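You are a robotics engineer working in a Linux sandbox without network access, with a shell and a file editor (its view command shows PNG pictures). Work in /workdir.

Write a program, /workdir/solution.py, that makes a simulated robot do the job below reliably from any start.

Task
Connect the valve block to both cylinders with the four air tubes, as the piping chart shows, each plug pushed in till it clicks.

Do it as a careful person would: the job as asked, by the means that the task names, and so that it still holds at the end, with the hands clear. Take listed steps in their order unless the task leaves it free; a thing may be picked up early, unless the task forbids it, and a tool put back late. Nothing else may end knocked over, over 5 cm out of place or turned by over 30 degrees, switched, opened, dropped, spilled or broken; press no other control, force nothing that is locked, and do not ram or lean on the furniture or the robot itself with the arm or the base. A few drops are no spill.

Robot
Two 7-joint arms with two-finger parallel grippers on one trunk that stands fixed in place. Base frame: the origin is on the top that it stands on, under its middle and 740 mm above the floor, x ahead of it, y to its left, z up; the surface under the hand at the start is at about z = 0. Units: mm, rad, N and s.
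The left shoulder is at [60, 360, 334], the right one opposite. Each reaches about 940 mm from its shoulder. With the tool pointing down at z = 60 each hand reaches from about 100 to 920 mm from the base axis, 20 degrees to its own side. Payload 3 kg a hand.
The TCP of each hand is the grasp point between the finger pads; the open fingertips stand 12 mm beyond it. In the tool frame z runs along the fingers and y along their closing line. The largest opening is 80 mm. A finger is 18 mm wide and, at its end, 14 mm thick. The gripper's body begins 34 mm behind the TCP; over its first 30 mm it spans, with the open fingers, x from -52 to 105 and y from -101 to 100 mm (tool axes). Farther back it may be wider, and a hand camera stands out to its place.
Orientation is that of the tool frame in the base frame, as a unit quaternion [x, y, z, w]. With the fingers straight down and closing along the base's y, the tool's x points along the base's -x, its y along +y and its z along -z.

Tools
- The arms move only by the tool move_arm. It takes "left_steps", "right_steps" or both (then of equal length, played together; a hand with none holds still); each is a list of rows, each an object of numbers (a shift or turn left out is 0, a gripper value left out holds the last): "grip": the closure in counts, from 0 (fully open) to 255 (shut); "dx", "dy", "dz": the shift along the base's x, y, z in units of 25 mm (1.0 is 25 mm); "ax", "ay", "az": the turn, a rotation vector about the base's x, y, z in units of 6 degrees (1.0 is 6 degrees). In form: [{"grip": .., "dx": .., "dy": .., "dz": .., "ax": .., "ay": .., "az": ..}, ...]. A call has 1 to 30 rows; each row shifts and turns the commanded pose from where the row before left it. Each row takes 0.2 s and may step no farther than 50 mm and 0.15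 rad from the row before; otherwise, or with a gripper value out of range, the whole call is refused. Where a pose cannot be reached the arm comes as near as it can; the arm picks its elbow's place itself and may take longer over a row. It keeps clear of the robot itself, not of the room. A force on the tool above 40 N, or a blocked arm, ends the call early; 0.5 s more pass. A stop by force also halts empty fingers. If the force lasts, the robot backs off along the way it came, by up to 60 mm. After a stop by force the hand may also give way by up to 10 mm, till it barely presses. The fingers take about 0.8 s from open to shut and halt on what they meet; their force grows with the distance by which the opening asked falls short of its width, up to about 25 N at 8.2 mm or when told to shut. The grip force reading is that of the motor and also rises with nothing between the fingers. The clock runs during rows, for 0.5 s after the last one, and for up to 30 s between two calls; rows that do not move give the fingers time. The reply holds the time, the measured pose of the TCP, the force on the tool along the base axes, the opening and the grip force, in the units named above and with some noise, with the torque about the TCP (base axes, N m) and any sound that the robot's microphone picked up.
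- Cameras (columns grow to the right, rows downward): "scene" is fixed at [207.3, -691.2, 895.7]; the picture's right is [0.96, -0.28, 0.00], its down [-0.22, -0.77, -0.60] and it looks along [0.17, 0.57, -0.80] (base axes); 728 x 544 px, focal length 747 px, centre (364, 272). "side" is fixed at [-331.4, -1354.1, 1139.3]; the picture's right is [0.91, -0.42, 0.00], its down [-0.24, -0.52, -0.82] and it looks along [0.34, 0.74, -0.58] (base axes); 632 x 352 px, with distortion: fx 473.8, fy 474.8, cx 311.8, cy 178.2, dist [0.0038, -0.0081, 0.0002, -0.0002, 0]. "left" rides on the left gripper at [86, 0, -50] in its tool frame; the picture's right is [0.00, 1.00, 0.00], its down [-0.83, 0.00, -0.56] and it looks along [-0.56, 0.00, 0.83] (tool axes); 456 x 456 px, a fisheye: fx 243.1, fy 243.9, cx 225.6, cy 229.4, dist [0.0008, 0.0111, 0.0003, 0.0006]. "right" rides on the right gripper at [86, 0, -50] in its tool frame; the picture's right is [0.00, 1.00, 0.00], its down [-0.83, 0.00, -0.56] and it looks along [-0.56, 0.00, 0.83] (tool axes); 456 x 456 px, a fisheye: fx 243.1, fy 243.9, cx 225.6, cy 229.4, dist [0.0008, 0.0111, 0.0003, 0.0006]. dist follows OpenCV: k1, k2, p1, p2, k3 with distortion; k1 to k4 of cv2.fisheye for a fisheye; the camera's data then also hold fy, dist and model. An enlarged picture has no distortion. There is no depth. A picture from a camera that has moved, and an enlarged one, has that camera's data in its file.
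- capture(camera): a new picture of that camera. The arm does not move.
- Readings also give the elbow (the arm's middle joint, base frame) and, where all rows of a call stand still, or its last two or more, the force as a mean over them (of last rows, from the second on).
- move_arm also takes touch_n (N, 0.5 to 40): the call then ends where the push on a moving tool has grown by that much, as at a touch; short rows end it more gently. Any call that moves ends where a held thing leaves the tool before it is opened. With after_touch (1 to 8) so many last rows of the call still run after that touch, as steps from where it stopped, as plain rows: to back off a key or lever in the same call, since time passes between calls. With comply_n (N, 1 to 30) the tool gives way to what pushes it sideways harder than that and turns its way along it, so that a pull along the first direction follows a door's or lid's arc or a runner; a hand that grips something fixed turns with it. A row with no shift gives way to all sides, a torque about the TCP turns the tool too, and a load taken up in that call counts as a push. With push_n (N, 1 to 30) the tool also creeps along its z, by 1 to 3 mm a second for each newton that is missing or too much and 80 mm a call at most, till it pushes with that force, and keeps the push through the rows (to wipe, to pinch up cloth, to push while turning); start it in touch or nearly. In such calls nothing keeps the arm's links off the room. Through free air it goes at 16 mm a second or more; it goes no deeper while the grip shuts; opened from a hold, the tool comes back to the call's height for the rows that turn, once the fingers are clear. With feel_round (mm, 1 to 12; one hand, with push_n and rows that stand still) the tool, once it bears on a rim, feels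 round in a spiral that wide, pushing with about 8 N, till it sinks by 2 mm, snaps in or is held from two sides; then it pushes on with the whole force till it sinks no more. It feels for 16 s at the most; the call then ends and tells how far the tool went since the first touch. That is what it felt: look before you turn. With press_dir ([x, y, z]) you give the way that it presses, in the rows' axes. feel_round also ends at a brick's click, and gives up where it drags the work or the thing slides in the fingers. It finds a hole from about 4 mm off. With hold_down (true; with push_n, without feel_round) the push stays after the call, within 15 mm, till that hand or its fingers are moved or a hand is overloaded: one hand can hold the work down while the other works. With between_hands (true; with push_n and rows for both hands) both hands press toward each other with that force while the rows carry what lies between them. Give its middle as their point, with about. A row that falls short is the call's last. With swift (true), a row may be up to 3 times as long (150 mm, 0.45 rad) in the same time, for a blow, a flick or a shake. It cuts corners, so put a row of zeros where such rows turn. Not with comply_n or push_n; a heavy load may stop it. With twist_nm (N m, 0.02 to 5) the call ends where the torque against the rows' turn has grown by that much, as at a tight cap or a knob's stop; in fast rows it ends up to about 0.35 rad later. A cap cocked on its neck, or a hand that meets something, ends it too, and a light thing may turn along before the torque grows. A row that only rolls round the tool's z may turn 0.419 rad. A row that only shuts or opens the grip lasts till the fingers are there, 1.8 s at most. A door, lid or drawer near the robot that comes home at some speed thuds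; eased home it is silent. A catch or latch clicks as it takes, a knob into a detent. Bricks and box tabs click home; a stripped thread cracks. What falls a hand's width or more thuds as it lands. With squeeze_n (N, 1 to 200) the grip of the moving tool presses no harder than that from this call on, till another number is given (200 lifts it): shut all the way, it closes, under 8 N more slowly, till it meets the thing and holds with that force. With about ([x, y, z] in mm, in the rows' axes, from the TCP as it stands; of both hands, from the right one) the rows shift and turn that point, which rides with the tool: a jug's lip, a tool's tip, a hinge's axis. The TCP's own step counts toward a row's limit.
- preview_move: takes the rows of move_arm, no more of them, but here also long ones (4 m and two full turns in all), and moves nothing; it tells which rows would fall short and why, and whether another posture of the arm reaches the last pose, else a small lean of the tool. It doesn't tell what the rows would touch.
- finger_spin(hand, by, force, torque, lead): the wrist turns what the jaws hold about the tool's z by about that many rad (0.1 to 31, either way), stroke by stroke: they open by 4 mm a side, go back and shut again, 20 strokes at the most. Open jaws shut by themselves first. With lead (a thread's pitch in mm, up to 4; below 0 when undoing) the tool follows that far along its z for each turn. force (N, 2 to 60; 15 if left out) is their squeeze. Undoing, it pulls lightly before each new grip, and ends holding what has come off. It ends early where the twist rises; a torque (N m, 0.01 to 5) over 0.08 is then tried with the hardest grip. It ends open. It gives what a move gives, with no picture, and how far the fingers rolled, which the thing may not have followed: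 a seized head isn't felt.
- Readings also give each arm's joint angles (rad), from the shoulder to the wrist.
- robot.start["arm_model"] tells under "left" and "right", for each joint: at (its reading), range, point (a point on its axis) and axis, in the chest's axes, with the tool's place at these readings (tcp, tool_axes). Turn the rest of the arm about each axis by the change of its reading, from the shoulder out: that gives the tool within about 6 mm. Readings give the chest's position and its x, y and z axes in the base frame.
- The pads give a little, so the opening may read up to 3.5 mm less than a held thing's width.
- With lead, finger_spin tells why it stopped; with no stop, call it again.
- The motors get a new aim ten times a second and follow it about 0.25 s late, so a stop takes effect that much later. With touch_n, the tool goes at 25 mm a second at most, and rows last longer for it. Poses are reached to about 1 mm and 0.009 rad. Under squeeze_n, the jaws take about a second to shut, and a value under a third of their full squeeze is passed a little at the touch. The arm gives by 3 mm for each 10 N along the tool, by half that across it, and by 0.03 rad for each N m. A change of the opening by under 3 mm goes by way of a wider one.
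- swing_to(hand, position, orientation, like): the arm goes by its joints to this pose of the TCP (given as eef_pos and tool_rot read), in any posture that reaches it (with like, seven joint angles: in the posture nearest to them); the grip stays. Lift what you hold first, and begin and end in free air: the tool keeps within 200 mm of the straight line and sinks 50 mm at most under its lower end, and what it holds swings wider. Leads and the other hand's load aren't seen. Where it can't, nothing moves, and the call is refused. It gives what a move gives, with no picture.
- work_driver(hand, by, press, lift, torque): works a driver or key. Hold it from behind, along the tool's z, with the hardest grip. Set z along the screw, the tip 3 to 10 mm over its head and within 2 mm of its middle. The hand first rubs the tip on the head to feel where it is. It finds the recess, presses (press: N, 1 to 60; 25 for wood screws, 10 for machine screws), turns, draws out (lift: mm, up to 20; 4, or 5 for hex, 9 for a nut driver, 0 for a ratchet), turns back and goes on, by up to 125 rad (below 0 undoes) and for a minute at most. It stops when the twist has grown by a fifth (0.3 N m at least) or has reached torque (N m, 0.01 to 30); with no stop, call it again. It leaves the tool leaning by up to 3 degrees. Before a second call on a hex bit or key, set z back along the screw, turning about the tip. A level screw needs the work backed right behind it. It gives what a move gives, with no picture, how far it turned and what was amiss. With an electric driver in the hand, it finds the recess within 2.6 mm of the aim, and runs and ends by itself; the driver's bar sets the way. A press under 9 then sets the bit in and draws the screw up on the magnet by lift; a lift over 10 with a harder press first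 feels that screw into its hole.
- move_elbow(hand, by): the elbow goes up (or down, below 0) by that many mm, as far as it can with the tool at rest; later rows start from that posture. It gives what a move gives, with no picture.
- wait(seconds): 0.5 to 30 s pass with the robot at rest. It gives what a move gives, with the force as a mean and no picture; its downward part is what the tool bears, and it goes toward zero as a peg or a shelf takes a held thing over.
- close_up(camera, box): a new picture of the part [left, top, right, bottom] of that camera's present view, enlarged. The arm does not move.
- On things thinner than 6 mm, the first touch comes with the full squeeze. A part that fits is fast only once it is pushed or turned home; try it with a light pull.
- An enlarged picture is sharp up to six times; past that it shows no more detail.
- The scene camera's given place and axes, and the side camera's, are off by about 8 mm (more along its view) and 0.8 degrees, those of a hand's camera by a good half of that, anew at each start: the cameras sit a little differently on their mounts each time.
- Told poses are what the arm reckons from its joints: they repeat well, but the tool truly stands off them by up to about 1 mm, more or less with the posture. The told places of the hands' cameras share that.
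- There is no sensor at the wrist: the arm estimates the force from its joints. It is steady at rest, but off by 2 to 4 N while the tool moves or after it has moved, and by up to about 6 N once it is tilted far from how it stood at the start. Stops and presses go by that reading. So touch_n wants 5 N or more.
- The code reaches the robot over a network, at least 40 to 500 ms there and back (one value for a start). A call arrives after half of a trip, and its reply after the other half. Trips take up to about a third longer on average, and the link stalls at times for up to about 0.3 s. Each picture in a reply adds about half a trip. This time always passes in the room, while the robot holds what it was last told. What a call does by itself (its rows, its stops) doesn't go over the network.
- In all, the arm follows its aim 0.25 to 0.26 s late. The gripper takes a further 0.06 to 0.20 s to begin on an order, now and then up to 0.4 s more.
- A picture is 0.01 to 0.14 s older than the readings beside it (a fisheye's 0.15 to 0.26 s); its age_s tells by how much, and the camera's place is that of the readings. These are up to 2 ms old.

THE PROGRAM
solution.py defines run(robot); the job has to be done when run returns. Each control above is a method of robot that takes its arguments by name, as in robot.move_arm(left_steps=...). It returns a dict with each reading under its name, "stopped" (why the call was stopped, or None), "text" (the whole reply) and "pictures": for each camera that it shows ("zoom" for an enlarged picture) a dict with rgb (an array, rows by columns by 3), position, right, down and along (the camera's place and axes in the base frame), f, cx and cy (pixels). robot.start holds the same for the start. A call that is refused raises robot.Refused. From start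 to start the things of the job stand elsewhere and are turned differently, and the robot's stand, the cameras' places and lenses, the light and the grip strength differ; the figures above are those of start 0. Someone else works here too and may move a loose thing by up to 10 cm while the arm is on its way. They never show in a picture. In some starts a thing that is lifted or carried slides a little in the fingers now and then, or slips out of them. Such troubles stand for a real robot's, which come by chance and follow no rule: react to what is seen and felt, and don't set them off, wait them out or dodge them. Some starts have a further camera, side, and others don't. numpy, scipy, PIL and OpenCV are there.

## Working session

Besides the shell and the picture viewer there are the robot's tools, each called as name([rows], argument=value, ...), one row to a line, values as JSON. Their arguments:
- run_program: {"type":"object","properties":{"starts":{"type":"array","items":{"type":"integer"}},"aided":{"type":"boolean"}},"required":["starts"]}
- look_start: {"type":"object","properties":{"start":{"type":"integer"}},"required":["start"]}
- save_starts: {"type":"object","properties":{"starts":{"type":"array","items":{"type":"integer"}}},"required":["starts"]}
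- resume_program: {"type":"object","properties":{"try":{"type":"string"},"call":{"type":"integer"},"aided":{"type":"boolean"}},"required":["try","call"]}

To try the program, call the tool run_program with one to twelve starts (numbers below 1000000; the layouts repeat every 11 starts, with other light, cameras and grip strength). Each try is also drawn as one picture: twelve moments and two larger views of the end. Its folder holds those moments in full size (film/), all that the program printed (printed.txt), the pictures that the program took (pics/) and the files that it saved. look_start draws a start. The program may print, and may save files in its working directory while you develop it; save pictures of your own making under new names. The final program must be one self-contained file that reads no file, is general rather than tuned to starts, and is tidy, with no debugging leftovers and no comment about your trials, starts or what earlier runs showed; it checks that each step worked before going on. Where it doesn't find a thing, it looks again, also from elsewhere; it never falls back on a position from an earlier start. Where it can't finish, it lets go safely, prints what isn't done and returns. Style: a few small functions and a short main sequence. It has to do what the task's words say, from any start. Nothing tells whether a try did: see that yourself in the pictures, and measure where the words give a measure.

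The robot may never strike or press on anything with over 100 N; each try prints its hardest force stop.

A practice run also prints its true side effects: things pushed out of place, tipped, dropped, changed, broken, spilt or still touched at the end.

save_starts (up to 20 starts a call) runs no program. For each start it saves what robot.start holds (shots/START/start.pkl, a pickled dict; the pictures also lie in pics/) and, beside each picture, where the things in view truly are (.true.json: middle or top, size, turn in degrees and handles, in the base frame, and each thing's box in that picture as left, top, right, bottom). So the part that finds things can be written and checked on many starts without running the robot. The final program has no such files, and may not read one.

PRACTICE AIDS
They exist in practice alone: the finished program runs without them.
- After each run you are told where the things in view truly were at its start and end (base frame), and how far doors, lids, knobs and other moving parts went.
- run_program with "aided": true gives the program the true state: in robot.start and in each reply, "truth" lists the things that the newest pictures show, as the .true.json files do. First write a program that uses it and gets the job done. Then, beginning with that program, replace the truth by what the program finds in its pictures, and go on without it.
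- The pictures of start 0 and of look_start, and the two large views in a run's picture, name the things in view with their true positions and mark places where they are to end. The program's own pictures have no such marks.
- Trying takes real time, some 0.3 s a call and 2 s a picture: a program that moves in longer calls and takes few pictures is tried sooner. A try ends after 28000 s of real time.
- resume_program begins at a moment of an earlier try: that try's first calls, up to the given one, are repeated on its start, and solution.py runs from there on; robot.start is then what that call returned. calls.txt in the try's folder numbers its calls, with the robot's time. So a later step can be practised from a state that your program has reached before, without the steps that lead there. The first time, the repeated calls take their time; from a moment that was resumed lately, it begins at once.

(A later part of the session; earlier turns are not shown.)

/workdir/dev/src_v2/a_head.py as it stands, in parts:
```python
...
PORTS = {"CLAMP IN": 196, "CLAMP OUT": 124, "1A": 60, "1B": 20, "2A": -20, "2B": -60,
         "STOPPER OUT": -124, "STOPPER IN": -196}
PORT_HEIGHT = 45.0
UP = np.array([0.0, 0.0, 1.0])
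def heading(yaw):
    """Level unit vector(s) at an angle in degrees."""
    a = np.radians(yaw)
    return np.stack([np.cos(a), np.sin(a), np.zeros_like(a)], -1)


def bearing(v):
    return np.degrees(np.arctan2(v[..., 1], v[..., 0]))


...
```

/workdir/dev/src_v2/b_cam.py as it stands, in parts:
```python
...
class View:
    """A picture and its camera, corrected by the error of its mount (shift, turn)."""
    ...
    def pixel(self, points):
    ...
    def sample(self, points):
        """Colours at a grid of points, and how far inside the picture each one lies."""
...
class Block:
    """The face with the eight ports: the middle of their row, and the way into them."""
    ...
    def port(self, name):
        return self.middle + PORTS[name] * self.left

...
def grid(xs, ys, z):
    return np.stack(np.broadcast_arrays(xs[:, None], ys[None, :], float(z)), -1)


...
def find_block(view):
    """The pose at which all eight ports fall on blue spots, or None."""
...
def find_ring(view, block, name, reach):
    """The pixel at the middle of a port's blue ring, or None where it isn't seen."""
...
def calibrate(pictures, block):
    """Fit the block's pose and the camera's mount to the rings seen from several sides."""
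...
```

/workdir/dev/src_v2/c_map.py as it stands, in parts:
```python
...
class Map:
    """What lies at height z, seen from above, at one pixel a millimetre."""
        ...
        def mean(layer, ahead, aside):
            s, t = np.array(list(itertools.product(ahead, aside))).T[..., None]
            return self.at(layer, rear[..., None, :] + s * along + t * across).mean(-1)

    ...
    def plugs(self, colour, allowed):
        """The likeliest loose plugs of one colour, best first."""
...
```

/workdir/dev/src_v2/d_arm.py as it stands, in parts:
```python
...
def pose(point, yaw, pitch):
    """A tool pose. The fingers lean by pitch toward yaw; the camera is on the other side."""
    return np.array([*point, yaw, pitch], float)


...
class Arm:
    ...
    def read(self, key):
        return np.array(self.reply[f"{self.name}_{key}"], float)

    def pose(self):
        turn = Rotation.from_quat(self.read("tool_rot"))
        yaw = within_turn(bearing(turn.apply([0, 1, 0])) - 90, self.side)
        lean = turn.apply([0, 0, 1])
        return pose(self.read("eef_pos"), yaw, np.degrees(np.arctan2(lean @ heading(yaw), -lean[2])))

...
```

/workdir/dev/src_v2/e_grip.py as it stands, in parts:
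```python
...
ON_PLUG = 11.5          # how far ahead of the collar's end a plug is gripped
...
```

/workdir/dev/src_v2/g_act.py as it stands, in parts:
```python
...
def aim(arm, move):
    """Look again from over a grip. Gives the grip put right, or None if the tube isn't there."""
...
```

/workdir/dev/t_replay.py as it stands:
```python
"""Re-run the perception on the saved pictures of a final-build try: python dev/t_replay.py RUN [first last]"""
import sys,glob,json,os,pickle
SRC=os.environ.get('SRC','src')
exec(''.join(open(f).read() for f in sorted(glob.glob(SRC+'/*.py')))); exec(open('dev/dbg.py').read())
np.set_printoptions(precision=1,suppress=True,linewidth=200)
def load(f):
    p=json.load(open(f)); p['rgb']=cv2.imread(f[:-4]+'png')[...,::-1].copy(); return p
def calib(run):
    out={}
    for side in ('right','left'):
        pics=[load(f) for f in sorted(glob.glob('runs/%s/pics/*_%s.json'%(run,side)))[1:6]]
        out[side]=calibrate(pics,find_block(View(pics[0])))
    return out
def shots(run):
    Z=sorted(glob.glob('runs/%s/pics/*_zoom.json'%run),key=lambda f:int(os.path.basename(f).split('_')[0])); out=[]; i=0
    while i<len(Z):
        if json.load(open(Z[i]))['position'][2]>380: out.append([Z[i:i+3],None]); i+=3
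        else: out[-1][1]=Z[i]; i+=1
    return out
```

View /workdir/v/seq.png

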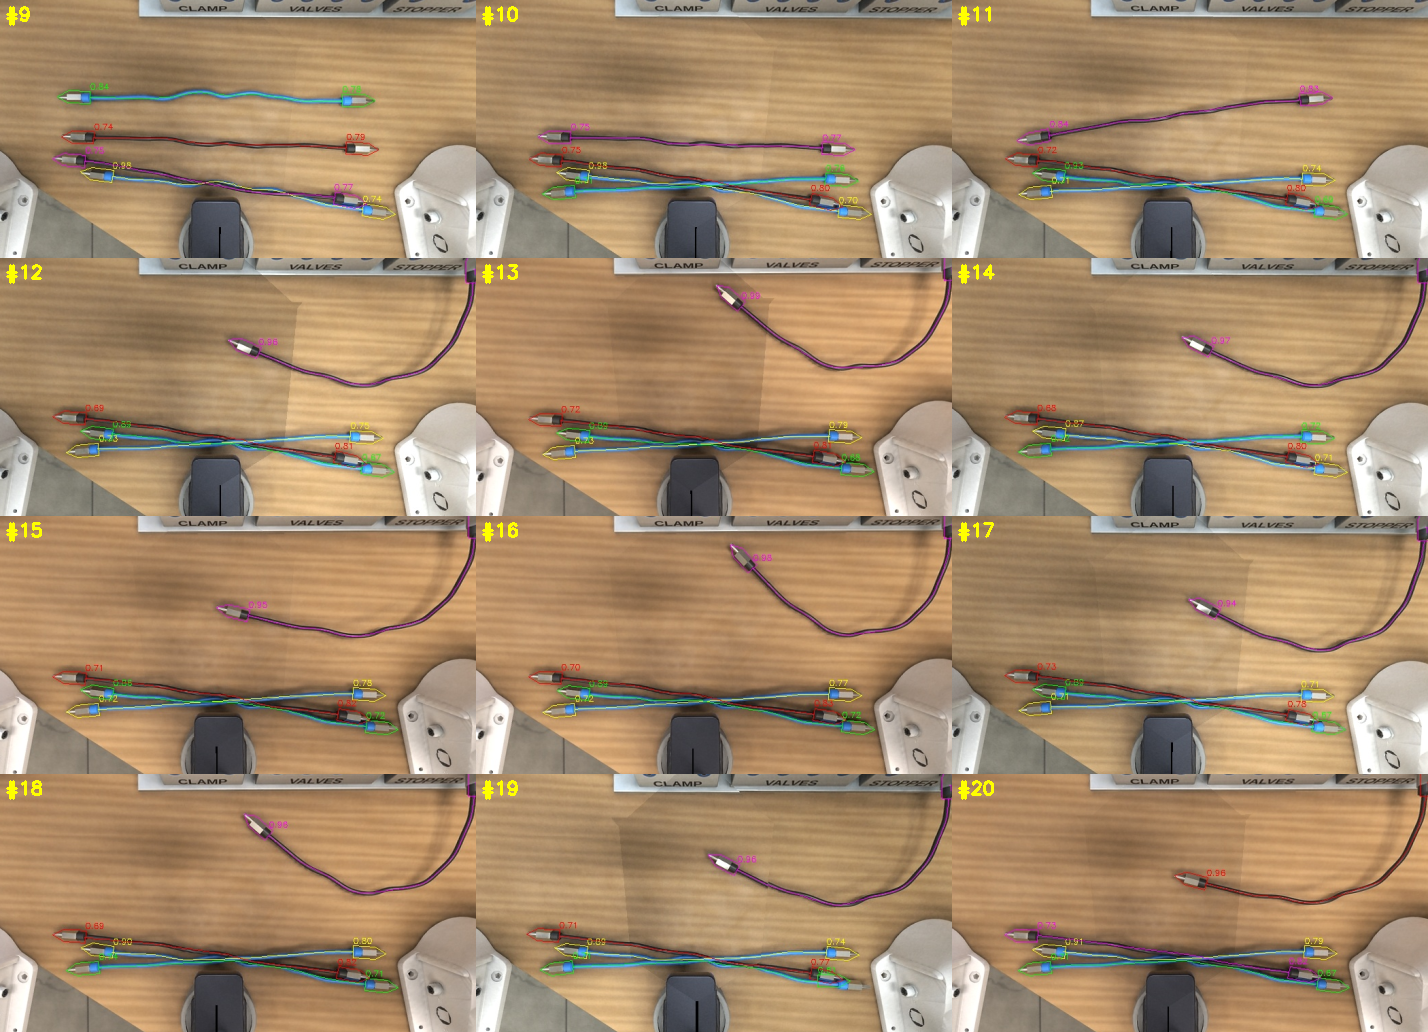

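```bash
cd /workdir && cat dev/dbg.py | head -80; cat dev/wrap.py; cat dev/x_back.py; cat dev/mkresume.py; ls /tmp/*.py | head -40
```

```text
def draw_map(views,table,tubes,extra=(),sc=1.0):
    G=table.points; im=np.zeros(G.shape,np.float32); best=np.zeros(G.shape[:2])
    for v in views:
        rgb,ins=v.sample(G); m=ins>best; im[m]=rgb[m]; best[m]=ins[m]
    im=np.ascontiguousarray(np.clip(im*(150/max(60,np.median(im[best>0].mean(-1))))**0.7,0,255).astype(np.uint8)[::-1,::-1,::-1])
    H,W=im.shape[:2]
    if sc!=1: im=cv2.resize(im,None,fx=sc,fy=sc,interpolation=cv2.INTER_CUBIC)
    def px(p):
        q=np.asarray(p,float)[...,:2]-table.low
        return np.round(np.stack([(W-0.5-q[...,1])*sc-0.5,(H-0.5-q[...,0])*sc-0.5],-1)).astype(np.int32)
    cols=[(0,255,255),(0,255,0),(255,0,255),(0,0,255)]
    for k,t in enumerate(tubes):
        cv2.polylines(im,[px(table.eye.onto(t.points,table.z))],False,cols[k%4],1)
        for e in t.ends:
            if e:
                r=table.eye.onto(e.rear,table.z)
                u,n=heading(e.yaw),heading(e.yaw+90)
                cv2.polylines(im,[px(np.array([r-9*n,r+9*n,r+9*n+32*u,r+48*u,r-9*n+32*u]))],True,cols[k%4],1)
                cv2.putText(im,'%.2f'%e.score,tuple(int(a) for a in px(r)+[0,-12]),0,0.4,cols[k%4],1)
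    for poly in extra: cv2.polylines(im,[px(np.array(poly))],False,(255,255,255),1)
    return im
# ===== practice-only wrapper =====
import pickle,time,traceback
np.set_printoptions(precision=1,suppress=True,linewidth=200)
_log=open('log.txt','a'); _n=[0]; _J=[None]; _last={}; _t0=time.time()
def log(*a):
    print('%6.1f'%_last.get('t',0),*a,file=_log,flush=True)
def _wrap(cls,name,post=None,pre=None):
    f=globals()[name] if cls is None else getattr(cls,name)
    def g(*a,**k):
        if pre: pre(*a,**k)
        r=f(*a,**k)
        if post: post(r,*a,**k)
        return r
    if cls is None: globals()[name]=g
    else: setattr(cls,name,g)
_mapinit=Map.__init__
def _mi(self,views,*a): _mapinit(self,views,*a); self.views=views; _last['map']=self
Map.__init__=_mi
def _call(r,s,control,**k):
    if r.get('truth') is not None and r.get('pictures'): _last['truth']=r.get('truth')
    if r.get('time_s') is not None: _last['t']=r['time_s']
    if control=='preview_move': _last['preview']=r['text']; return
    sh=[v for a,v in r.items() if 'out of reach' in a and control=='move_arm']
    if sh: log('        fell short',np.array(r[s.name+'_eef_pos']),sh[0][:90])
    h=r.get('heard'); st=r.get('stopped')
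    if k.get('touch_n')==24: p=s.block.local(np.array(r[s.name+'_eef_pos'])); log('     press',h,p,np.array(r[s.name+'_ft_force']),'op',r[s.name+'_opening'],'touch' if st else '')
    elif h or (st and 'as much as was asked' not in st):
        log('       ',control,'heard',h,'stop',st and st[11:100],np.array(r.get(s.name+'_eef_pos',[])),{a:b for a,b in k.items() if 'steps' not in a and control=='move_arm'})
_wrap(Arm,'call',_call)
def _survey(r,arm,clicked,foreseen,aside=0):
    table,plugged,pile=r; plugged==clicked or log('     UNSEEN',clicked-plugged); tubes=[t for _,t in pile]; _n[0]+=1; _last['table'],_last['tubes'],_last['pile']=table,tubes,pile
    cv2.imwrite('m%02d.jpg'%_n[0],draw_map(table.views,table,tubes))
    pickle.dump(dict(pics=[v.picture for v in table.views],mount=arm.mount,block=arm.block.pose,plugged=set(plugged),truth=_last.get('truth'),setbacks=list(_J[0].setbacks),
        pile=[(c,[e and (e.rear,e.yaw,e.port) for e in t.ends],t.points) for c,t in pile]),open('m%02d.pkl'%_n[0],'wb'))
    log('#%d'%_n[0],arm.name[0],aside or '',' | '.join(c[:3]+' '+' '.join('-' if not e else SHORT(e.port) if e.port else '(%d,%d,%d)'%(*e.rear[:2],e.yaw) for e in t.ends) for c,t in pile))
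    if _n[0]>MAXN or time.time()-_t0>4500: raise KeyboardInterrupt
SHORT=lambda p:p if len(p)==2 else p[0]+p.split()[1][0]
_wrap(None,'survey',_survey)
_wrap(Job,'get_ready',pre=lambda s:_J.__setitem__(0,s))
_wrap(None,'locate_block',lambda r,a:log('block',a.name,r and a.block.pose))
def _mv(m,P,pile,s): _last['step']=s
_wrap(Planner,'move',_mv)
def _perf(arm,m):
    s=_last['step']; tb=_last['tubes'][s.place]; after=s.pile[s.place if SLIDING[s.hold] else -1][1]
    kind='FINISH' if len(after.ports)==2 else 'START' if m.port else 'SLIDE' if SLIDING[s.hold] else 'BEND' if tb.ports else 'RELAY'
    log('  ',kind,s.place,'c%.1f'%s.cost,m.kind,STEPS[s.hold],m.grip.round().astype(int).tolist(),m.port and SHORT(m.port) or '','->',*['(%d,%d,%d)'%(*e.rear[:2],e.yaw) for e in after.ends if not e.port])
    t=_last['table']; cv2.imwrite('m%02d.jpg'%_n[0],draw_map(t.views,t,_last['tubes'],[[m.grip[:3]]+[p[:3] for p in m.way],after.points[::3]]))
_wrap(None,'perform',lambda r,a,m:r or log('     FAILED',a.pose(),a.read('opening')),_perf)
_wrap(None,'slide',lambda r,a,m:np.abs(a.pose()-m.goal).max()<4 or log('     slide short',a.pose()-m.goal,a.read('ft_force'),a.reply['stopped']))
def _aim(r,arm,h):
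    m=_last['map']; ex=[]
    if r is not None:
        u,n=heading(r[3]),heading(r[3]+90); w=OPENING[h.kind]/2
        ex=[[r[:3]+a*u+sg*b*n for a,b in ((-6,w),(12,w),(12,w+14),(-6,w+14),(-6,w))] for sg in (1,-1)]
    cv2.imwrite('a%02d.jpg'%_n[0],draw_map(m.views,m,[],ex,2.5))
    pickle.dump(dict(pics=[v.picture for v in m.views],mount=arm.mount,block=arm.block.pose,truth=_last.get('truth'),move=tuple(h)),open('a%02d.pkl'%_n[0],'wb'))
    if r is None or abs(r-h.grip).max()>4: log('     aim',None if r is None else r-h.grip)
_wrap(None,'aim',_aim)
_wrap(None,'lower',lambda r,a,g:r<2.5 or log('     lower short %.1f'%r,g))
def _hand(a,tag):
    if not INHAND: return
    pic=a.view([176,280,276,380]).picture; p=a.pose()
    cv2.imwrite('%s%02d.jpg'%(tag,_n[0]),pic['rgb'][::-1,::-1,::-1])
    T=[t for t in _last.get('truth') or [] if 'tube plug' in t['name']]; rel=None
    if T:
        t=min(T,key=lambda t:np.linalg.norm(np.array(t['centre'])-p[:3])); d=np.array(t['centre'])-p[:3]
        rel=(np.array([d@heading(p[3]),d@heading(p[3]+90),d[2]]),t.get('tilt'),round(t['centre'][2]))
    pickle.dump(dict(pic=pic,mount=a.mount,pose=p,rel=rel,block=a.block.pose),open('%s%02d.pkl'%(tag,_n[0]),'wb'))
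    rel is None or (abs(rel[0][1])<1.5 and abs(rel[1] or 0)<3) or log('     inhand',rel)
_wrap(None,'take',lambda r,a,m:r is None and log('     take failed op',a.read('opening'),'z %.1f'%a.pose()[2]))
_wrap(None,'carry',lambda r,a,k,w:r or log('     carry failed op',a.read('opening'),a.pose()))
_wrap(None,'push_home',None,lambda a,p,g:_hand(a,'p'))
_wrap(None,'press_anew',lambda r,a,p,g,gap:r or log('     nothing to regrip',p,gap))
_wrap(Arm,'can_reach',lambda r,s,*p:r or log('     unreachable',s.name,len(p),p[2].round(),p[-1].round(),_last['preview'][:150].replace('\n',' ')))
_main=run
def run(robot):
    try: _main(robot)
    except KeyboardInterrupt: log('CAP')
    except Exception:
        log(traceback.format_exc()); raise
    log('END plugged',len(_J[0].filled),'real %.0f cpu %.0f'%(time.time()-_t0,time.process_time()))
def run(robot):
    arm=Arm(robot,-1); _c=arm.call
    def call(control,**k):
        r=_c(control,**k); print(control,r.get('time_s'),r.get('right_eef_pos'),r.get('right_joint angles'),r.get('stopped'),[v[:80] for a,v in r.items() if 'out of reach' in a]); return r
    arm.call=call
    print(arm.pose()); stand_back(arm)
"""python dev/mkresume.py RUN_DIR N : append to solution.py a preset of the job's state as at survey N"""
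import pickle,sys,re
rd,n=sys.argv[1],int(sys.argv[2]); cal={}
for l in open('runs/%s/log.txt'%rd):
    m=re.search(r' #(\d+) ([lr]) ',l)
    if m:
        d=pickle.load(open('runs/%s/m%02d.pkl'%(rd,int(m[1])),'rb')); s=1 if m[2]=='l' else -1
        cal[s]=(d['block'].tolist(),d['mount'].tolist())
        if int(m[1])==n: side,plugged=s,d['plugged']
open('solution.py','a').write('''

def _ready(self):
    _J[0]=self
    for s,(b,m) in %r.items(): self.arms[s].block,self.arms[s].mount=Block(b),np.array(m)
    self.clicked=%r; self.arm=self.arms[%d]; self.arm.to_lookout()
    return True
Job.get_ready=_ready
'''%(cal,set(plugged),side))
/tmp/a.py
/tmp/b.py
/tmp/c.py
/tmp/d.py
/tmp/e.py
/tmp/f.py
/tmp/seq.py
```

```bash
cd /workdir && cat > /tmp/aimchk.py <<'EOF'
exec(open('dev/t_replay.py').read())
run=sys.argv[1]; cal=calib(run)
for s in cal: print(s,cal[s][0].pose,cal[s][1]*[1,1,1,57,57,57])
S=shots(run); ims=[]
for n in map(int,sys.argv[2:]):
    files,aimf=S[n]
    if not aimf: continue
    d=pickle.load(open('v/sv/%s/m%02d.pkl'%(run,n+1),'rb')); block=Block(d['block']); mount=d['mount']
    p=load(aimf); v=View(p,mount)
    # tool pose from the camera
    r,dn,al=[np.array(p[k]) for k in ('right','down','along')]
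    x=-0.83*dn-0.56*al; z=-0.56*dn+0.83*al; x/=np.linalg.norm(x); z/=np.linalg.norm(z)
    tcp=np.array(p['position'])-86*x+50*z; spot=tcp*[1,1,0]+7*UP
    near=Map([v],block,7,spot[:2]-75,spot[:2]+75)
    E=near.plugs('black',near.open)
    print(n,'tcp',tcp,'yaw %.0f'%(bearing(r)-90),[(e.rear[:2].round(1).tolist(),round(float(e.yaw),1),round(float(e.score),2)) for e in E[:2]])
    P=grid(np.arange(spot[0]-45,spot[0]+45,0.25),np.arange(spot[1]-45,spot[1]+45,0.25),7)
    im=np.clip(v.sample(P)[0],0,255).astype(np.uint8)[...,::-1].copy()
    for e in E[:1]:
        for k,c in ((0,(0,255,0)),(ON_PLUG,(0,0,255))):
            q=(e.rear+k*heading(e.yaw)-P[0,0])[:2]*4; cv2.circle(im,(int(q[1]),int(q[0])),3,c,-1)
    ims.append(im[:356,:356])
while len(ims)%4: ims.append(0*ims[0])
cv2.imwrite('v/aim.png',np.vstack([np.hstack(ims[j:j+4]) for j in range(0,len(ims),4)]))
EOF
SRC=dev/src_v1 python /tmp/aimchk.py 038_start40010 11 12 15 17 20 22 24 26 63 65 ; python /tmp/aimchk.py 038_start40010 11 12 15 17 20 22 24 26 63 65
```

```text
right [ 325.  -140.9   48.7    0.3] [ 1.   2.9 -4.9  0.3 -0.5  0.4]
left [ 324.  -140.3   45.    -0.2] [-1.8 -0.7 10.8  0.1  0.5 -0.2]
11 tcp [ 196.2 -203.3  131.3] yaw -87 [([196.3, -193.2], -85.7, 0.58), ([198.1, -204.8], 89.7, 0.39)]
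12 tcp [207.8 -50.8 131.8] yaw 67 [([204.9, -52.5], 67.2, 0.92), ([202.4, -63.5], 65.6, 0.5)]
15 tcp [200.5 -35.4 131.9] yaw 76 [([195.6, -36.6], 75.0, 0.93), ([184.8, -79.0], -108.0, 0.46)]
17 tcp [203.  -61.3 132. ] yaw 62 [([202.2, -63.5], 61.9, 0.91), ([183.4, -104.0], -113.3, 0.48)]
20 tcp [184.8 -44.  131.9] yaw 76 [([181.2, -44.9], 75.3, 0.98), ([177.5, -67.2], 73.3, 0.51)]
22 tcp [169.8 -46.6 132.2] yaw 78 [([167.7, -49.8], 78.2, 0.96), ([161.2, -91.6], -92.9, 0.43)]
24 tcp [188.2 -48.2 131.9] yaw 71 [([185.7, -51.4], 71.1, 0.93), ([181.9, -69.4], 69.4, 0.47)]
26 tcp [210.8 -47.9 132.2] yaw 64 [([207.5, -49.8], 65.0, 0.92), ([201.7, -66.8], 62.0, 0.46)]
65 tcp [233.1 -31.9 137.6] yaw 69 [([210.8, -41.3], 70.3, 0.97), ([204.3, -65.7], 67.3, 0.45)]
right [ 325.  -140.9   48.7    0.3] [ 1.   2.9 -4.9  0.3 -0.5  0.4]
left [ 324.  -140.3   45.    -0.2] [-1.8 -0.7 10.8  0.1  0.5 -0.2]
11 tcp [ 196.2 -203.3  131.3] yaw -87 [([196.6, -193.7], -86.7, 0.65), ([198.6, -206.1], 90.9, 0.36)]
12 tcp [207.8 -50.8 131.8] yaw 67 [([204.9, -52.5], 67.2, 0.92), ([202.2, -64.0], 65.6, 0.48)]
15 tcp [200.5 -35.4 131.9] yaw 76 [([195.6, -36.6], 75.0, 0.93), ([184.8, -79.0], -107.8, 0.45)]
17 tcp [203.  -61.3 132. ] yaw 62 [([202.2, -63.5], 61.9, 0.91), ([183.4, -104.0], -113.3, 0.48)]
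20 tcp [184.8 -44.  131.9] yaw 76 [([181.2, -44.9], 75.3, 0.98), ([177.5, -67.2], 73.3, 0.51)]
22 tcp [169.8 -46.6 132.2] yaw 78 [([167.7, -49.8], 78.2, 0.96), ([161.2, -91.7], -92.7, 0.44)]
24 tcp [188.2 -48.2 131.9] yaw 71 [([185.7, -51.4], 71.1, 0.93), ([181.9, -69.4], 69.4, 0.47)]
26 tcp [210.8 -47.9 132.2] yaw 64 [([207.6, -49.8], 64.9, 0.92), ([201.7, -66.8], 62.0, 0.46)]
65 tcp [233.1 -31.9 137.6] yaw 69 [([210.9, -41.3], 70.4, 0.97), ([203.8, -67.0], -101.7, 0.48)]
```

```bash
cd /workdir && cat > /tmp/calall.py <<'EOF'
exec(open('dev/t_replay.py').read())
cv2.setNumThreads(1)
for rd in sys.argv[1:]:
    run=os.path.basename(rd); out=run
    for side in ('right','left'):
        fs=sorted(glob.glob('runs/%s/pics/*_%s.json'%(run,side)))[1:6]
        if len(fs)<5: continue
        pics=[load(f) for f in fs]; b=find_block(View(pics[0])); r=b and calibrate(pics,b)
        out+=' | %s '%side[0]+(str(r[0].pose)+str(r[1]*[1,1,1,57,57,57]) if r else 'None')
    print(out,flush=True)
EOF
ls -d runs/03[1368]_start* runs/02[67]_start* | xargs -P 2 -n 12 python /tmp/calall.py | sort | cut -c1-200
```

```text
026_start0 | r [324.6 -39.9  46.4   0.1][ 2.6 -3.6 -6.8  0.3  0.1 -0.1] | l [323.8 -39.3  45.1   0. ][-2.1 -0.   7.2  0.4  0.1 -0. ]
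026_start1 | r [325.2 -39.6  46.9  -0.1][-1.5  6.   2.7 -0.2  0.1 -0.1] | l [325.8 -39.2  45.2   0.3][-1.  -3.  13.5  0.4 -0.1 -0.1]
026_start2 | r [325.3 -41.5  46.2  -0.1][ 2.5 -2.6 -0.6  0.  -0.4  0.6] | l [325.6 -40.7  45.4   0.1][ 0.5  5.  -4.5 -0.   0.3 -0.1]
026_start3 | r [ 324.2 -140.8   45.2   -0. ][-5.1  1.  -2.4  0.1 -0.   0.1] | l [ 324.2 -140.3   45.7    0.1][ 0.5 -3.7 -1.8  0.1  0.1  0. ]
026_start5 | r [325.1 -39.7  44.8   0.1][-4.7  2.9  2.8  0.  -0.5  0.4] | l [325.4 -39.7  44.8   0.2][-1.6  2.9 -5.9 -0.2  0.1  0.2]
026_start6 | r [ 324.7 -140.2   46.2    0.2][-0.8  6.1  1.4  0.2 -0.6  0.4] | l [ 324.4 -139.4   44.8    0.2][-0.7 -1.5 -5.9  0.5  0.   0.3]
026_start7 | r [325.3 -40.   45.    0.1][ 0.1  2.3 -9.  -0.1 -0.2  0.2] | l [325.3 -40.1  45.1  -0.1][ 0.  -0.3 -1.1  0.1 -0.4  0.5]
026_start9 | r [325.6 -38.7  45.7  -0.1][ 3.9  0.7 -6.7  0.9  0.1  0.5] | l [324.8 -39.7  44.8  -0. ][1.3 0.8 0.9 0.6 0.1 0.2]
027_start33 | r [325.1 -39.7  45.1   0.1][ 0.2 -1.2 -7.7 -0.4 -0.  -0.3] | l [325.  -40.   45.1   0. ][-1.9 -0.   4.6  0.  -0.1 -0.3]
027_start34 | r [325.3 -39.7  44.9  -0.1][1.3 3.  6.5 0.1 0.  0.3] | l [325.3 -39.5  45.2  -0. ][-1.9 -1.8 -2.7 -0.1 -0.2 -0.1]
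027_start35 | r [325.1 -40.1  45.6   0.1][ 2.3 -4.5 -1.2  0.1  0.   0. ] | l [325.1 -40.3  45.    0. ][ 5.5 -0.2 -1.6  0.4 -0.3  0.2]
027_start36 | r [ 325.4 -140.4   45.5   -0. ][-2.7 -2.5 -3.5 -0.   0.   0.2] | l [ 325.7 -140.2   45.1    0.1][ 0.9  2.4 -2.8  0.  -0.3  0.2]
027_start37 | r [323.9 -40.7  45.1   0. ][ 0.3 -1.8 -8.1  0.2 -0.   0. ] | l [324.  -40.1  44.9  -0.6][-3.   1.7 -2.3 -0.   0.5 -0.6]
027_start38 | r [324.9 -40.5  45.8  -0.2][ -0.9  -2.7 -10.2   0.4  -0.2   0.2] | l [325.5 -39.1  43.7   0.2][ 1.4  2.8 -6.4 -0.1  0.2  0.1]
027_start39 | r [ 325.1 -139.3   45.5    0.3][ 3.6  2.6 12.  -0.5 -0.5 -0.3] | l [ 325.2 -139.4   45.1    0. ][-4.  -0.4  6.4  0.1 -0.  -0. ]
027_start40 | r [325.1 -40.3  45.5   0.1][-0.1  0.7 -0.3 -0.  -0.6 -0.3] | l [325.5 -40.   45.2   0.2][ 0.4 -4.8 -6.4  0.3 -0.   0.1]
027_start41 | r [324.3 -41.   44.8   0.5][-5.4  7.3  0.1 -0.1 -0.5 -0.2] | l [324.1 -40.1  44.9   0.2][ 2.1  2.1  2.6 -0.2 -0.7  0.3]
027_start42 | r [324.5 -41.3  45.8   0. ][-4.2  3.5  5.7 -0.5 -0.2 -0.2] | l [325.3 -40.1  45.    0.1][ 0.9 -0.2  4.9  0.2  0.1 -0.1]
027_start43 | r [325.  -40.   44.8   0.3][-2.3 -0.4 -1.3 -0.2 -1.1 -0.3] | l [325.7 -39.8  44.9  -0.2][-0.5 -4.3 11.8  0.4  0.5 -0.1]
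031_start1001 | r [325.7 -40.1  44.8   0.1][ 1.5 -2.7 -3.9  0.4 -0.2  0.1] | l [325.8 -40.7  45.4   0.1][ 6.   0.1  0.3  0.2 -0.6 -0. ]
031_start10019 | r [324.6 -40.1  45.3   0.1][ 0.   2.  -3.  -0.2  0.3  0.4] | l [323.7 -40.2  45.    0. ][ 3.3 -2.4 -2.3 -0.6 -0.4  0. ]
031_start11021 | r [325.1 -40.4  44.9   0. ][ 0.4 -3.3 -0.3  0.2  0.  -0.2] | l [325.  -41.3  43.7  -0.1][-2.6  2.3 -1.2 -0.3 -0.1 -0.5]
031_start123456 | r [ 324.3 -141.    45.1    0.1][-2.1 -3.6 -1.3  0.   0.1  0. ] | l [ 324.4 -140.1   45.1    0.1][ 2.3  2.3 -4.3 -0.2 -0.2 -0.1]
031_start2003 | r [325.2 -39.4  46.1   0. ][-0.2 -0.6  8.5  0.3  0.1 -0.1] | l [326.  -39.7  45.6   0.2][ 2.9 -6.1 -1.5  0.  -0.1 -0.5]
031_start3005 | r [325.5 -39.4  44.1  -0.3][ 6.1 -4.7 -1.4  0.2  0.2  0.4] | l [323.4 -41.   45.1  -0.2][ 1.9  1.5  6.5  0.   0.2 -0.2]
031_start4007 | r [ 325.1 -139.2   45.3    0.4][ 3.4 -1.5  3.7  0.3 -0.  -0.1] | l [ 324.7 -141.1   45.2    0.1][ 3.6 -5.1  1.3  0.4 -0.2 -0.2]
031_start5009 | r [325.3 -39.2  45.4   0.1][ 0.2 -3.8  1.5  0.1 -0.3  0. ] | l [323.8 -40.4  45.5  -0.3][-4.  -1.  -9.9  0.3  0.4 -0.4]
031_start6011 | r [324.7 -40.7  45.1  -0.2][ 0.9 -4.5  2.7  0.2 -0.3 -0.7] | l [326.1 -41.9  45.4   0. ][-2.4 -1.7 -4.5 -0.3 -0.2 -0.5]
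031_start7013 | r [ 326.7 -138.6   45.6    0.3][-1.5 -0.1  6.3  0.6 -0.1  0.1] | l [ 326.6 -140.1   45.1    0.3][ 0.9 -0.7 -8.5 -0.1 -0.2 -0.1]
031_start8015 | r [324.9 -40.2  45.2  -0.1][-2.8  7.1 -4.5  0.2 -0.  -0.4] | l [324.7 -40.   45.4   0.1][ 0.3  2.3 -8.  -0.1  0.1  0.3]
031_start9017 | r [324.6 -39.9  45.1  -0.1][ 4.3  8.   1.9  0.1 -0.   0.4] | l [324.4 -39.9  44.8   0.1][ 1.9 -0.  -1.6  0.7 -0.2 -0.5]
033_start20000 | r [324.9 -40.4  47.1   0. ][-6.  -2.4  6.9  0.4  0.1 -0.3] | l [324.4 -40.8  45.1   0. ][ 3.8  0.9  4.6  0.1 -0.1 -0. ]
033_start20001 | r [ 324.7 -139.9   46.     0.2][-3.2 -1.9 -2.  -0.5 -0.2 -0.3] | l [ 324.5 -140.5   44.8    0.1][ 1.4 -3.   1.1 -0.3 -0.1  0.1]
033_start20002 | r [325.6 -39.6  46.6   0.4][-0.5  0.2 13.3  0.3 -0.3 -0.2] | l [325.6 -41.   45.2  -0.1][-1.1  0.3 -2.6 -0.2 -0.2 -0.1]
033_start20003 | r [324.6 -40.1  45.3  -0. ][ 1.3 -1.1  8.3 -0.  -0.2  0. ] | l [324.  -39.8  44.9   0.2][ 2.9  0.8 -3.3  0.1 -0.7  0.5]
033_start20004 | r [ 324.7 -140.3   45.1    0. ][ 4.2 -1.  -0.8  0.5 -0.2  0.8] | l [ 324.7 -140.4   45.1    0.2][-0.7 -1.9  4.9  0.3 -0.1 -0.2]
033_start20005 | r [324.4 -40.5  45.8  -0. ][-1.7 -0.6  2.   0.5 -0.3 -0.4] | l [324.5 -40.   44.9   0.1][ 1.9  0.7  2.5  0.3 -0.6 -0.1]
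033_start20006 | r [325.7 -40.4  44.7   0.2][-1.4  0.1 -2.7  0.  -0.4  0.2] | l [324.2 -39.9  45.1   0.2][ 2.4 -3.1  6.2 -0.  -0.2 -0.2]
033_start20007 | r [325.1 -39.5  45.2   0. ][-1.6  0.5 -2.9  0.5 -0.1 -0. ] | l [325.  -39.6  45.5   0.1][-0.6  2.5 -6.6  0.   0.   0.2]
033_start20008 | r [325.  -39.8  45.9   0.1][ 3.3  0.8  3.1  0.9 -0.4  0.2] | l [325.  -41.4  44.8   0.1][ 2.3 -1.5  6.   0.   0.3  0.2]
033_start20009 | r [325.6 -39.1  45.4   0.2][-1.   1.2  7.5  0.  -0.5 -0.4] | l [325.1 -40.9  44.6  -0.2][ 1.2 -2.7 -3.7 -0.6  0.2 -0.2]
033_start20010 | r [326.4 -40.3  45.4   0.1][ 1.6 -3.2 -5.3  0.5 -0.6 -0.5] | l [325.4 -40.9  45.   -0.1][-1.6 -0.8  9.9 -0.1 -0.6 -0.5]
033_start20012 | r [ 325.6 -139.3   45.1   -0.1][ 0.8 -1.8  0.9  0.3  0.1  0.2] | l [ 324.4 -139.4   45.2   -0. ][ 1.1  0.7 -4.1  0.3 -0.  -0.3]
036_start30000 | r [ 326.4 -139.3   45.4    0.3][ 0.5 -2.4  1.2  0.3  0.2  0.1] | l [ 325.  -140.6   44.9    0.1][-5.   0.1  1.7 -0.2 -0.3  0.2]
036_start30001 | r [324.9 -40.   45.4   0.1][-0.9 -0.1 -0.8  0.6  0.2  0.2] | l [325.1 -41.   45.    0.1][ 3.9 -0.9 -0.1 -0.  -0.   0.4]
036_start30002 | r [325.9 -40.1  45.3   0.2][ 0.9  1.1  0.6 -0.3 -0.3  0.4] | l [326.2 -40.6  45.5   0.1][-3.2  0.6  4.3  0.2 -0.2  0.4]
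036_start30003 | r [ 326.2 -139.5   44.9    0.3][ 4.6  1.8 -4.1 -0.1 -0.6  0.9] | l [ 325.8 -140.    45.     0.2][ 4.4  1.5 -2.4  0.1  0.3  0.1]
036_start30004 | r [324.6 -39.3  45.1   0.2][ -1.3  -3.6 -13.3   0.   -0.4   0.3] | l [325.1 -39.2  45.1   0.1][ 3.3 -3.  -8.6  0.2  0.2 -0.1]
036_start30005 | r [325.1 -40.2  45.2   0.1][-2.8  1.6  3.3  0.1 -0.3  0.1] | l [325.9 -39.8  44.8   0.1][ 2.6  2.2  1.1 -0.1 -0.6  0. ]
036_start30006 | r [325.3 -40.8  45.9   0.1][-0.2  0.3 -2.6  0.1  0.   0.1] | l [325.7 -40.2  44.8   0. ][-3.3  1.3  2.7 -0.2  0.2 -0.7]
036_start30007 | r [325.7 -39.7  45.1   0.1][-0.8  1.   5.4  0.1 -0.   0.2] | l [325.7 -39.7  44.9   0.2][  0.5   4.  -13.   -0.1  -0.4   0.1]
036_start30008 | r [326.3 -40.9  45.5  -0.2][ 1.7  1.3 -5.4 -0.1 -0.5  0.2] | l [325.3 -40.8  45.    0. ][-2.2  3.2  0.1  0.2 -0.5  0.4]
036_start30009 | r [324.3 -39.7  45.4  -0. ][  2.8   2.7 -13.    0.1  -0.2  -0.7] | l [325.8 -39.3  44.5   0.1][ 1.2  2.1  2.9 -0.1 -0.1 -0.2]
036_start30010 | r [325.6 -40.1  45.5  -0. ][-2.   1.   0.   0.5 -0.2  0.2] | l [324.8 -38.3  45.1   0.1][ 4.2 -1.   0.4 -0.2 -0.3  0.1]
036_start30015 | r [324.6 -38.6  45.2  -0.1][ 2.7 -0.8  1.8  0.2  0.1  0. ] | l [324.4 -39.6  45.2   0. ][2.  0.3 7.6 0.2 0.2 0.2]
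038_start40000 | r [325.2 -39.8  45.4   0.2][-1.  -0.1 -3.2  0.7 -0.5  0.7] | l [325.  -39.7  44.7   0.2][ -5.3  -2.1 -14.3   0.3  -0.1   0.5]
038_start40001 | r [325.5 -40.5  45.1   0.1][-1.2  6.8  5.  -0.  -0.7 -0.1] | l [325.5 -39.7  45.2   0.2][ 4.6 -1.   1.8  0.3  0.1  0.1]
038_start40002 | r [ 325.6 -140.3   44.8    0. ][ 3.8 -3.9 -4.8 -0.   0.1 -0.4] | l [ 326.3 -139.8   44.5    0.2][ 5.5 -4.4  3.7  0.6 -0.3  0.1]
038_start40003 | r [325.6 -39.1  45.3   0.2][ 4.9  0.3 -1.7  0.3 -0.   0.1] | l [325.8 -40.3  45.6   0.1][-1.4  1.4  0.1  0.1  0.2  0.4]
038_start40004 | r [324.9 -40.   45.    0.2][ 1.5  0.4 -1.9  0.   0.2 -0.3] | l [325.6 -40.4  45.1  -0.1][ 1.3  0.9 -1.   0.   0.2  0.1]
038_start40005 | r [324.  -39.7  44.9   0. ][-0.2  0.   2.6  0.1  0.8 -0. ] | l [324.3 -39.6  45.2  -0. ][ 1.2  1.8 -2.8  0.3  0.1  0.1]
038_start40006 | r [325.8 -39.3  44.7   0.3][ 2.   5.8  4.6 -0.2  0.3 -0.2] | l [324.9 -40.7  44.5  -0. ][ 1.9  1.2 10.9  0.1 -0.2  0.1]
038_start40007 | r [325.8 -39.9  45.2   0. ][ 0.7 -3.2  8.1  0.5  0.4 -0.5] | l [325.2 -40.2  44.8   0.1][ 2.3  0.3 -0.8 -0.2 -0.2  0.1]
038_start40008 | r [325.4 -39.5  45.8   0.2][ 3.   2.4 10.6  0.1 -0.2 -0.2] | l [325.3 -40.1  45.8   0.2][ 5.5 -3.3 -0.   0.6 -0.2  0.4]
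038_start40009 | r [324.3 -40.9  45.2  -0. ][ 0.7  1.5 -1.6  0.9 -0.1 -0.3] | l [325.  -38.9  45.5  -0.1][ 2.8 -4.1  9.6 -0.3 -0.2  0.3]
038_start40010 | r [ 325.  -140.9   48.7    0.3][ 1.   2.9 -4.9  0.3 -0.5  0.4] | l [ 324.  -140.3   45.    -0.2][-1.8 -0.7 10.8  0.1  0.5 -0.2]
038_start40014 | r [324.7 -39.   45.5   0.1][ 1.9 -3.2  3.7  0.3  0.4  0.7] | l [324.8 -38.5  45.    0. ][ 3.6 -1.8  1.3  0.3  0.1  0.1]
```

```bash
cd /workdir && cat > /tmp/calres.py <<'EOF'
exec(open('dev/t_replay.py').read())
rows=[]
for a in sys.argv[1:]:
    run,side=a.split(':')
    fs=sorted(glob.glob('runs/%s/pics/*_%s.json'%(run,side)))[1:6]
    pics=[load(f) for f in fs]; b=find_block(View(pics[0])); block,mount=calibrate(pics,b)
    print(a,'first guess',b.pose,'fit',block.pose)
    ims=[]
    for f,p in zip(fs,pics):
        v=View(p,mount); s=''; im=cv2.resize(p['rgb'][...,::-1].copy(),None,fx=2,fy=2,interpolation=cv2.INTER_CUBIC)
        for n in PORTS:
            uv=find_ring(v,block,n,4); q=v.pixel(block.port(n))
            s+='   ---     ' if uv is None else '(%4.1f,%4.1f)'%tuple(uv-q)
            if uv is not None: cv2.circle(im,tuple(int(x*2+.5) for x in uv),2,(0,0,255),-1)
        print(os.path.basename(f),np.array(p['position']),'age',p.get('age_s'),s)
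        ims.append(cv2.resize(im[::-1,::-1],(400,400),interpolation=cv2.INTER_AREA))
    rows.append(np.hstack(ims))
cv2.imwrite('v/cal.png',np.vstack(rows))
EOF
python /tmp/calres.py 038_start40010:right 038_start40010:left 033_start20000:right 026_start1:right 036_start30007:right; head -40 runs/038_start40010/calls.txt | tr '\n' ';'
```

```text
038_start40010:right first guess [ 320. -144.   45.    0.] fit [ 325.  -140.9   48.7    0.3]
008_right.json [138.7  -0.8 392.1] age 0.245 (-0.3,-0.1)(-0.4,-0.1)(-0.4,-0.1)(-0.4,-0.1)(-0.4,-0.0)(-0.2,-0.1)( 0.0,-0.1)( 0.1,-0.1)
010_right.json [137.9 -71.4 241.7] age 0.238 ( 1.0, 0.1)( 0.9, 0.1)( 0.7, 0.0)( 0.6, 0.1)( 0.6, 0.1)( 0.6, 0.0)( 0.5, 0.0)( 0.4, 0.1)
013_right.json [172.8  47.2 181.1] age 0.242 ( 0.4,-1.0)( 0.1,-0.4)(-0.1,-0.0)(-0.1, 0.1)(-0.1, 0.2)( 0.0, 0.2)   ---        ---     
015_right.json [146.2 -72.5 129.4] age 0.233 (-0.1, 0.1)(-0.1, 0.2)(-0.2, 0.3)(-0.2, 0.3)(-0.2, 0.2)(-0.1, 0.3)(-0.3, 0.3)   ---     
017_right.json [ 174.2 -191.1  181.7] age 0.24    ---     (-0.5,-0.1)(-0.4,-0.2)(-0.3,-0.2)( 0.0,-0.2)( 0.2,-0.2)( 0.6,-0.1)   ---     
038_start40010:left first guess [ 326. -138.   45.    0.] fit [ 324.  -140.3   45.    -0.2]
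028_left.json [139.2   0.  390.9] age 0.229 ( 0.0, 0.1)(-0.0, 0.1)(-0.1, 0.1)(-0.1, 0.1)( 0.0, 0.1)( 0.0, 0.1)( 0.0, 0.2)( 0.2, 0.3)
030_left.json [144.5 -68.8 240.7] age 0.222 (-0.4,-0.4)(-0.3,-0.4)(-0.3,-0.4)(-0.2,-0.3)(-0.0,-0.3)( 0.2,-0.3)( 0.2,-0.2)( 0.3,-0.1)
032_left.json [179.5  51.7 180.1] age 0.223 ( 0.5,-0.2)( 0.2, 0.1)(-0.0, 0.2)(-0.1, 0.2)(-0.0, 0.2)   ---        ---        ---     
035_left.json [153.  -69.7 128.2] age 0.227 ( 0.5, 0.3)( 0.4, 0.3)( 0.1, 0.2)(-0.1, 0.2)(-0.1, 0.1)(-0.1, 0.1)(-0.2,-0.0)   ---     
037_left.json [ 178.7 -187.7  181.4] age 0.228 (-0.2,-0.3)(-0.2,-0.0)(-0.2,-0.1)(-0.1,-0.1)( 0.0,-0.0)( 0.2,-0.0)( 0.3, 0.0)   ---     
033_start20000:right first guess [327.  -35.   45.    0.5] fit [324.9 -40.4  47.1   0. ]
008_right.json [139.7  -0.5 392.8] age 0.188 ( 0.2,-0.0)( 0.1,-0.0)(-0.1, 0.0)(-0.1,-0.1)( 0.0,-0.2)(-0.0,-0.1)(-0.1,-0.0)( 0.1,-0.1)
010_right.json [145.6 -17.5 242. ] age 0.169 ( 0.1, 0.1)( 0.1, 0.0)( 0.0, 0.0)( 0.0,-0.0)( 0.0,-0.0)( 0.1,-0.0)( 0.0, 0.0)( 0.0,-0.1)
013_right.json [180.9 101.2 180.9] age 0.182 ( 0.2,-0.1)( 0.1,-0.1)(-0.1, 0.1)(-0.2, 0.2)(-0.2, 0.2)(-0.2, 0.3)   ---        ---     
015_right.json [153.5 -18.7 130.6] age 0.161 (-0.1,-0.1)( 0.0,-0.0)( 0.0,-0.0)( 0.1, 0.0)( 0.2, 0.1)( 0.2, 0.1)( 0.1, 0.2)( 0.0, 0.3)
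017_right.json [ 181.  -137.2  181.1] age 0.184    ---     (-0.2, 0.1)(-0.3, 0.0)(-0.2,-0.1)(-0.1,-0.2)(-0.0,-0.2)( 0.2,-0.3)   ---     
026_start1:right first guess [322. -38.  45.   0.] fit [325.2 -39.6  46.9  -0.1]
008_right.json [139.3   0.9 391.8] age 0.217 ( 0.1, 0.0)( 0.0, 0.1)(-0.1, 0.0)(-0.0, 0.0)(-0.0, 0.1)( 0.0, 0.1)( 0.1, 0.1)( 0.1, 0.1)
011_right.json [140.2 -18.9 240.9] age 0.217 ( 0.0,-0.1)(-0.1,-0.1)(-0.1,-0.1)(-0.2,-0.2)(-0.1,-0.1)(-0.1,-0.1)(-0.1,-0.2)( 0.0,-0.2)
013_right.json [177.1 101.4 179.8] age 0.216 ( 0.1,-0.2)( 0.1,-0.2)( 0.1,-0.1)( 0.0, 0.0)( 0.0, 0.0)( 0.0, 0.1)   ---        ---     
016_right.json [147.6 -19.3 129.5] age 0.231 ( 0.1, 0.2)( 0.1, 0.2)( 0.0, 0.1)(-0.0, 0.3)( 0.0, 0.3)( 0.1, 0.3)(-0.0, 0.3)( 0.0, 0.2)
018_right.json [ 176.3 -138.3  180.2] age 0.212 (-0.1, 0.0)(-0.1, 0.1)(-0.2,-0.0)(-0.2,-0.1)(-0.1,-0.2)( 0.1,-0.3)( 0.3,-0.3)   ---     
036_start30007:right first guess [325. -40.  45.   0.] fit [325.7 -39.7  45.1   0.1]
008_right.json [140.2   0.2 392. ] age 0.177 ( 0.0, 0.0)( 0.1,-0.1)(-0.0,-0.0)(-0.0,-0.1)( 0.1,-0.1)( 0.0,-0.1)( 0.1,-0.2)(-0.1,-0.2)
010_right.json [143.4 -19.6 241.4] age 0.203 ( 0.0, 0.3)(-0.1, 0.2)(-0.2, 0.2)(-0.2, 0.1)(-0.1, 0.2)(-0.1, 0.2)( 0.0, 0.2)(-0.0, 0.1)
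013_right.json [180.2 100.  180.5] age 0.187 (-0.0,-0.0)(-0.0,-0.1)(-0.0,-0.1)(-0.0,-0.0)( 0.1,-0.1)( 0.0,-0.0)   ---        ---     
015_right.json [151.7 -20.9 129.5] age 0.204 ( 0.2,-0.1)( 0.2,-0.1)( 0.1,-0.0)( 0.1,-0.0)( 0.0, 0.1)( 0.1, 0.1)(-0.0, 0.1)(-0.0, 0.2)
017_right.json [ 180.2 -139.4  181.8] age 0.174    ---     (-0.1, 0.1)(-0.2,-0.0)(-0.1,-0.0)(-0.0,-0.1)( 0.0,-0.1)( 0.1,-0.3)   ---     
1 3.9 s move_arm;2 6.1 s move_arm;3 9.5 s move_arm;4 12.0 s swing_to;5 13.0 s move_arm;6 13.0 s capture;7 15.5 s move_arm;8 15.6 s capture;9 17.4 s move_arm;10 17.4 s capture;11 19.4 s move_arm;12 19.5 s capture;13 21.7 s move_arm;14 21.8 s capture;15 23.2 s move_arm;16 24.9 s move_arm;17 26.9 s swing_to;18 31.5 s move_arm;19 34.9 s move_arm;20 36.4 s swing_to;21 37.4 s move_arm;22 37.4 s capture;23 40.1 s move_arm;24 40.2 s capture;25 42.0 s move_arm;26 42.0 s capture;27 44.0 s move_arm;28 44.1 s capture;29 46.1 s move_arm;30 46.1 s capture;31 47.5 s move_arm;32 49.3 s move_arm;33 50.1 s swing_to;34 50.8 s close_up;35 50.9 s close_up;36 51.0 s close_up;37 65.2 s move_arm;38 68.5 s move_arm;39 69.4 s swing_to;40 69.4 s preview_move;
```

```bash
cd /workdir && cat > /tmp/calfix.py <<'EOF'
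exec(open('dev/t_replay.py').read())
cv2.setNumThreads(1)
def calibrate2(pictures, block):
    mount = np.zeros(6)
    for reach in (14, 4):
        seen = [(p, name, find_ring(View(p, mount), block, name, reach)) for p in pictures for name in PORTS]
        seen = [s for s in seen if s[2] is not None]
        if len(seen) < 14: return None
        B=lambda x:Block([x[0],x[1],PORT_HEIGHT,x[2]])
        def misfit(x):
            pixels = [View(p, x[3:]).pixel(B(x).port(n)) - uv for p, n, uv in seen]
            return np.r_[np.ravel(pixels) / 0.4, x[3:6] / 5, x[6:] / 0.012]
        x = least_squares(misfit, np.r_[block.pose[[0,1,3]], mount], loss="soft_l1", x_scale="jac").x
        block, mount = B(x), x[3:]
    return block, mount, np.median(np.abs(misfit(x)))
for rd in sys.argv[1:]:
    run=os.path.basename(rd)
    for side in ('right','left'):
        fs=sorted(glob.glob('runs/%s/pics/*_%s.json'%(run,side)))[1:6]
        if len(fs)<5: continue
        pics=[load(f) for f in fs]; b=find_block(View(pics[0])); r=calibrate(pics,b); q=calibrate2(pics,b)
        # where a point on the table under the lookout / in the aim picture lands with either mount
        d=[]
        for p,P in ((pics[0],np.array([[150,0,7.],[150,200,7],[150,-200,7]])),(pics[3],np.array([[230,b.middle[1]/2,7.]]))):
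            for pt in P:
                uv=View(p,r[1]).pixel(pt); f=least_squares(lambda x:View(p,q[1]).pixel(np.r_[x,7])-uv,pt[:2]).x; d.append(np.linalg.norm(f-pt[:2]))
        print(run,side[0],*r[0].pose.round(2),*q[0].pose.round(2),round(q[2],2),round(max(d[:3]),2),round(d[3],2),flush=True)
EOF
ls -d runs/03[1368]_start* runs/02[67]_start* | xargs -P 2 -n 12 python /tmp/calfix.py > /tmp/calfix.txt
python - <<'EOF'
import numpy as np
np.set_printoptions(precision=2,suppress=True)
L=[l.split() for l in open('/tmp/calfix.txt')]
for s in 'rl':
    A=np.array([[float(x) for x in l[2:]] for l in L if l[1]==s]); 
    for k in (1,5): A[:,k]+=np.where(A[:,k]<-90,140,40); A[:,k-1]-=325
    print(s,len(A),'old mean',A[:,:4].mean(0),'sd',A[:,:4].std(0),'max',abs(A[:,[0,1,3]]).max(0)); print('   new mean',A[:,4:8].mean(0),'sd',A[:,4:8].std(0),'max',abs(A[:,[4,5,7]]).max(0),'median misfit max',A[:,8].max(),'shift',A[:,9:].mean(0),A[:,9:].max(0))
EOF
grep -E "40010|20000 r|026_start1 r" /tmp/calfix.txt
```

```text
r 67 old mean [ 0.14  0.03 45.44  0.08] sd [0.58 0.64 0.65 0.15] max [1.68 1.54 0.48]
   new mean [ 0.14  0.02 45.    0.09] sd [0.59 0.65 0.   0.15] max [1.7  1.53 0.48] median misfit max 0.63 shift [0.32 0.26] [2.87 2.21]
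l 67 old mean [ 0.04 -0.08 45.04  0.05] sd [0.69 0.66 0.36 0.14] max [1.62 1.88 0.6 ]
   new mean [ 0.04 -0.08 45.    0.05] sd [0.69 0.67 0.   0.14] max [1.62 1.93 0.6 ] median misfit max 0.42 shift [0.16 0.12] [0.87 0.62]
026_start1 r 325.22 -39.6 46.85 -0.09 325.21 -39.58 45.0 -0.05 0.3 1.09 0.82
033_start20000 r 324.94 -40.41 47.05 0.03 324.95 -40.35 45.0 0.07 0.35 1.19 0.98
038_start40010 r 324.96 -140.93 48.69 0.27 325.14 -141.51 45.0 0.41 0.63 2.87 2.21
038_start40010 l 323.96 -140.34 45.04 -0.25 323.96 -140.35 45.0 -0.25 0.37 0.03 0.02
```

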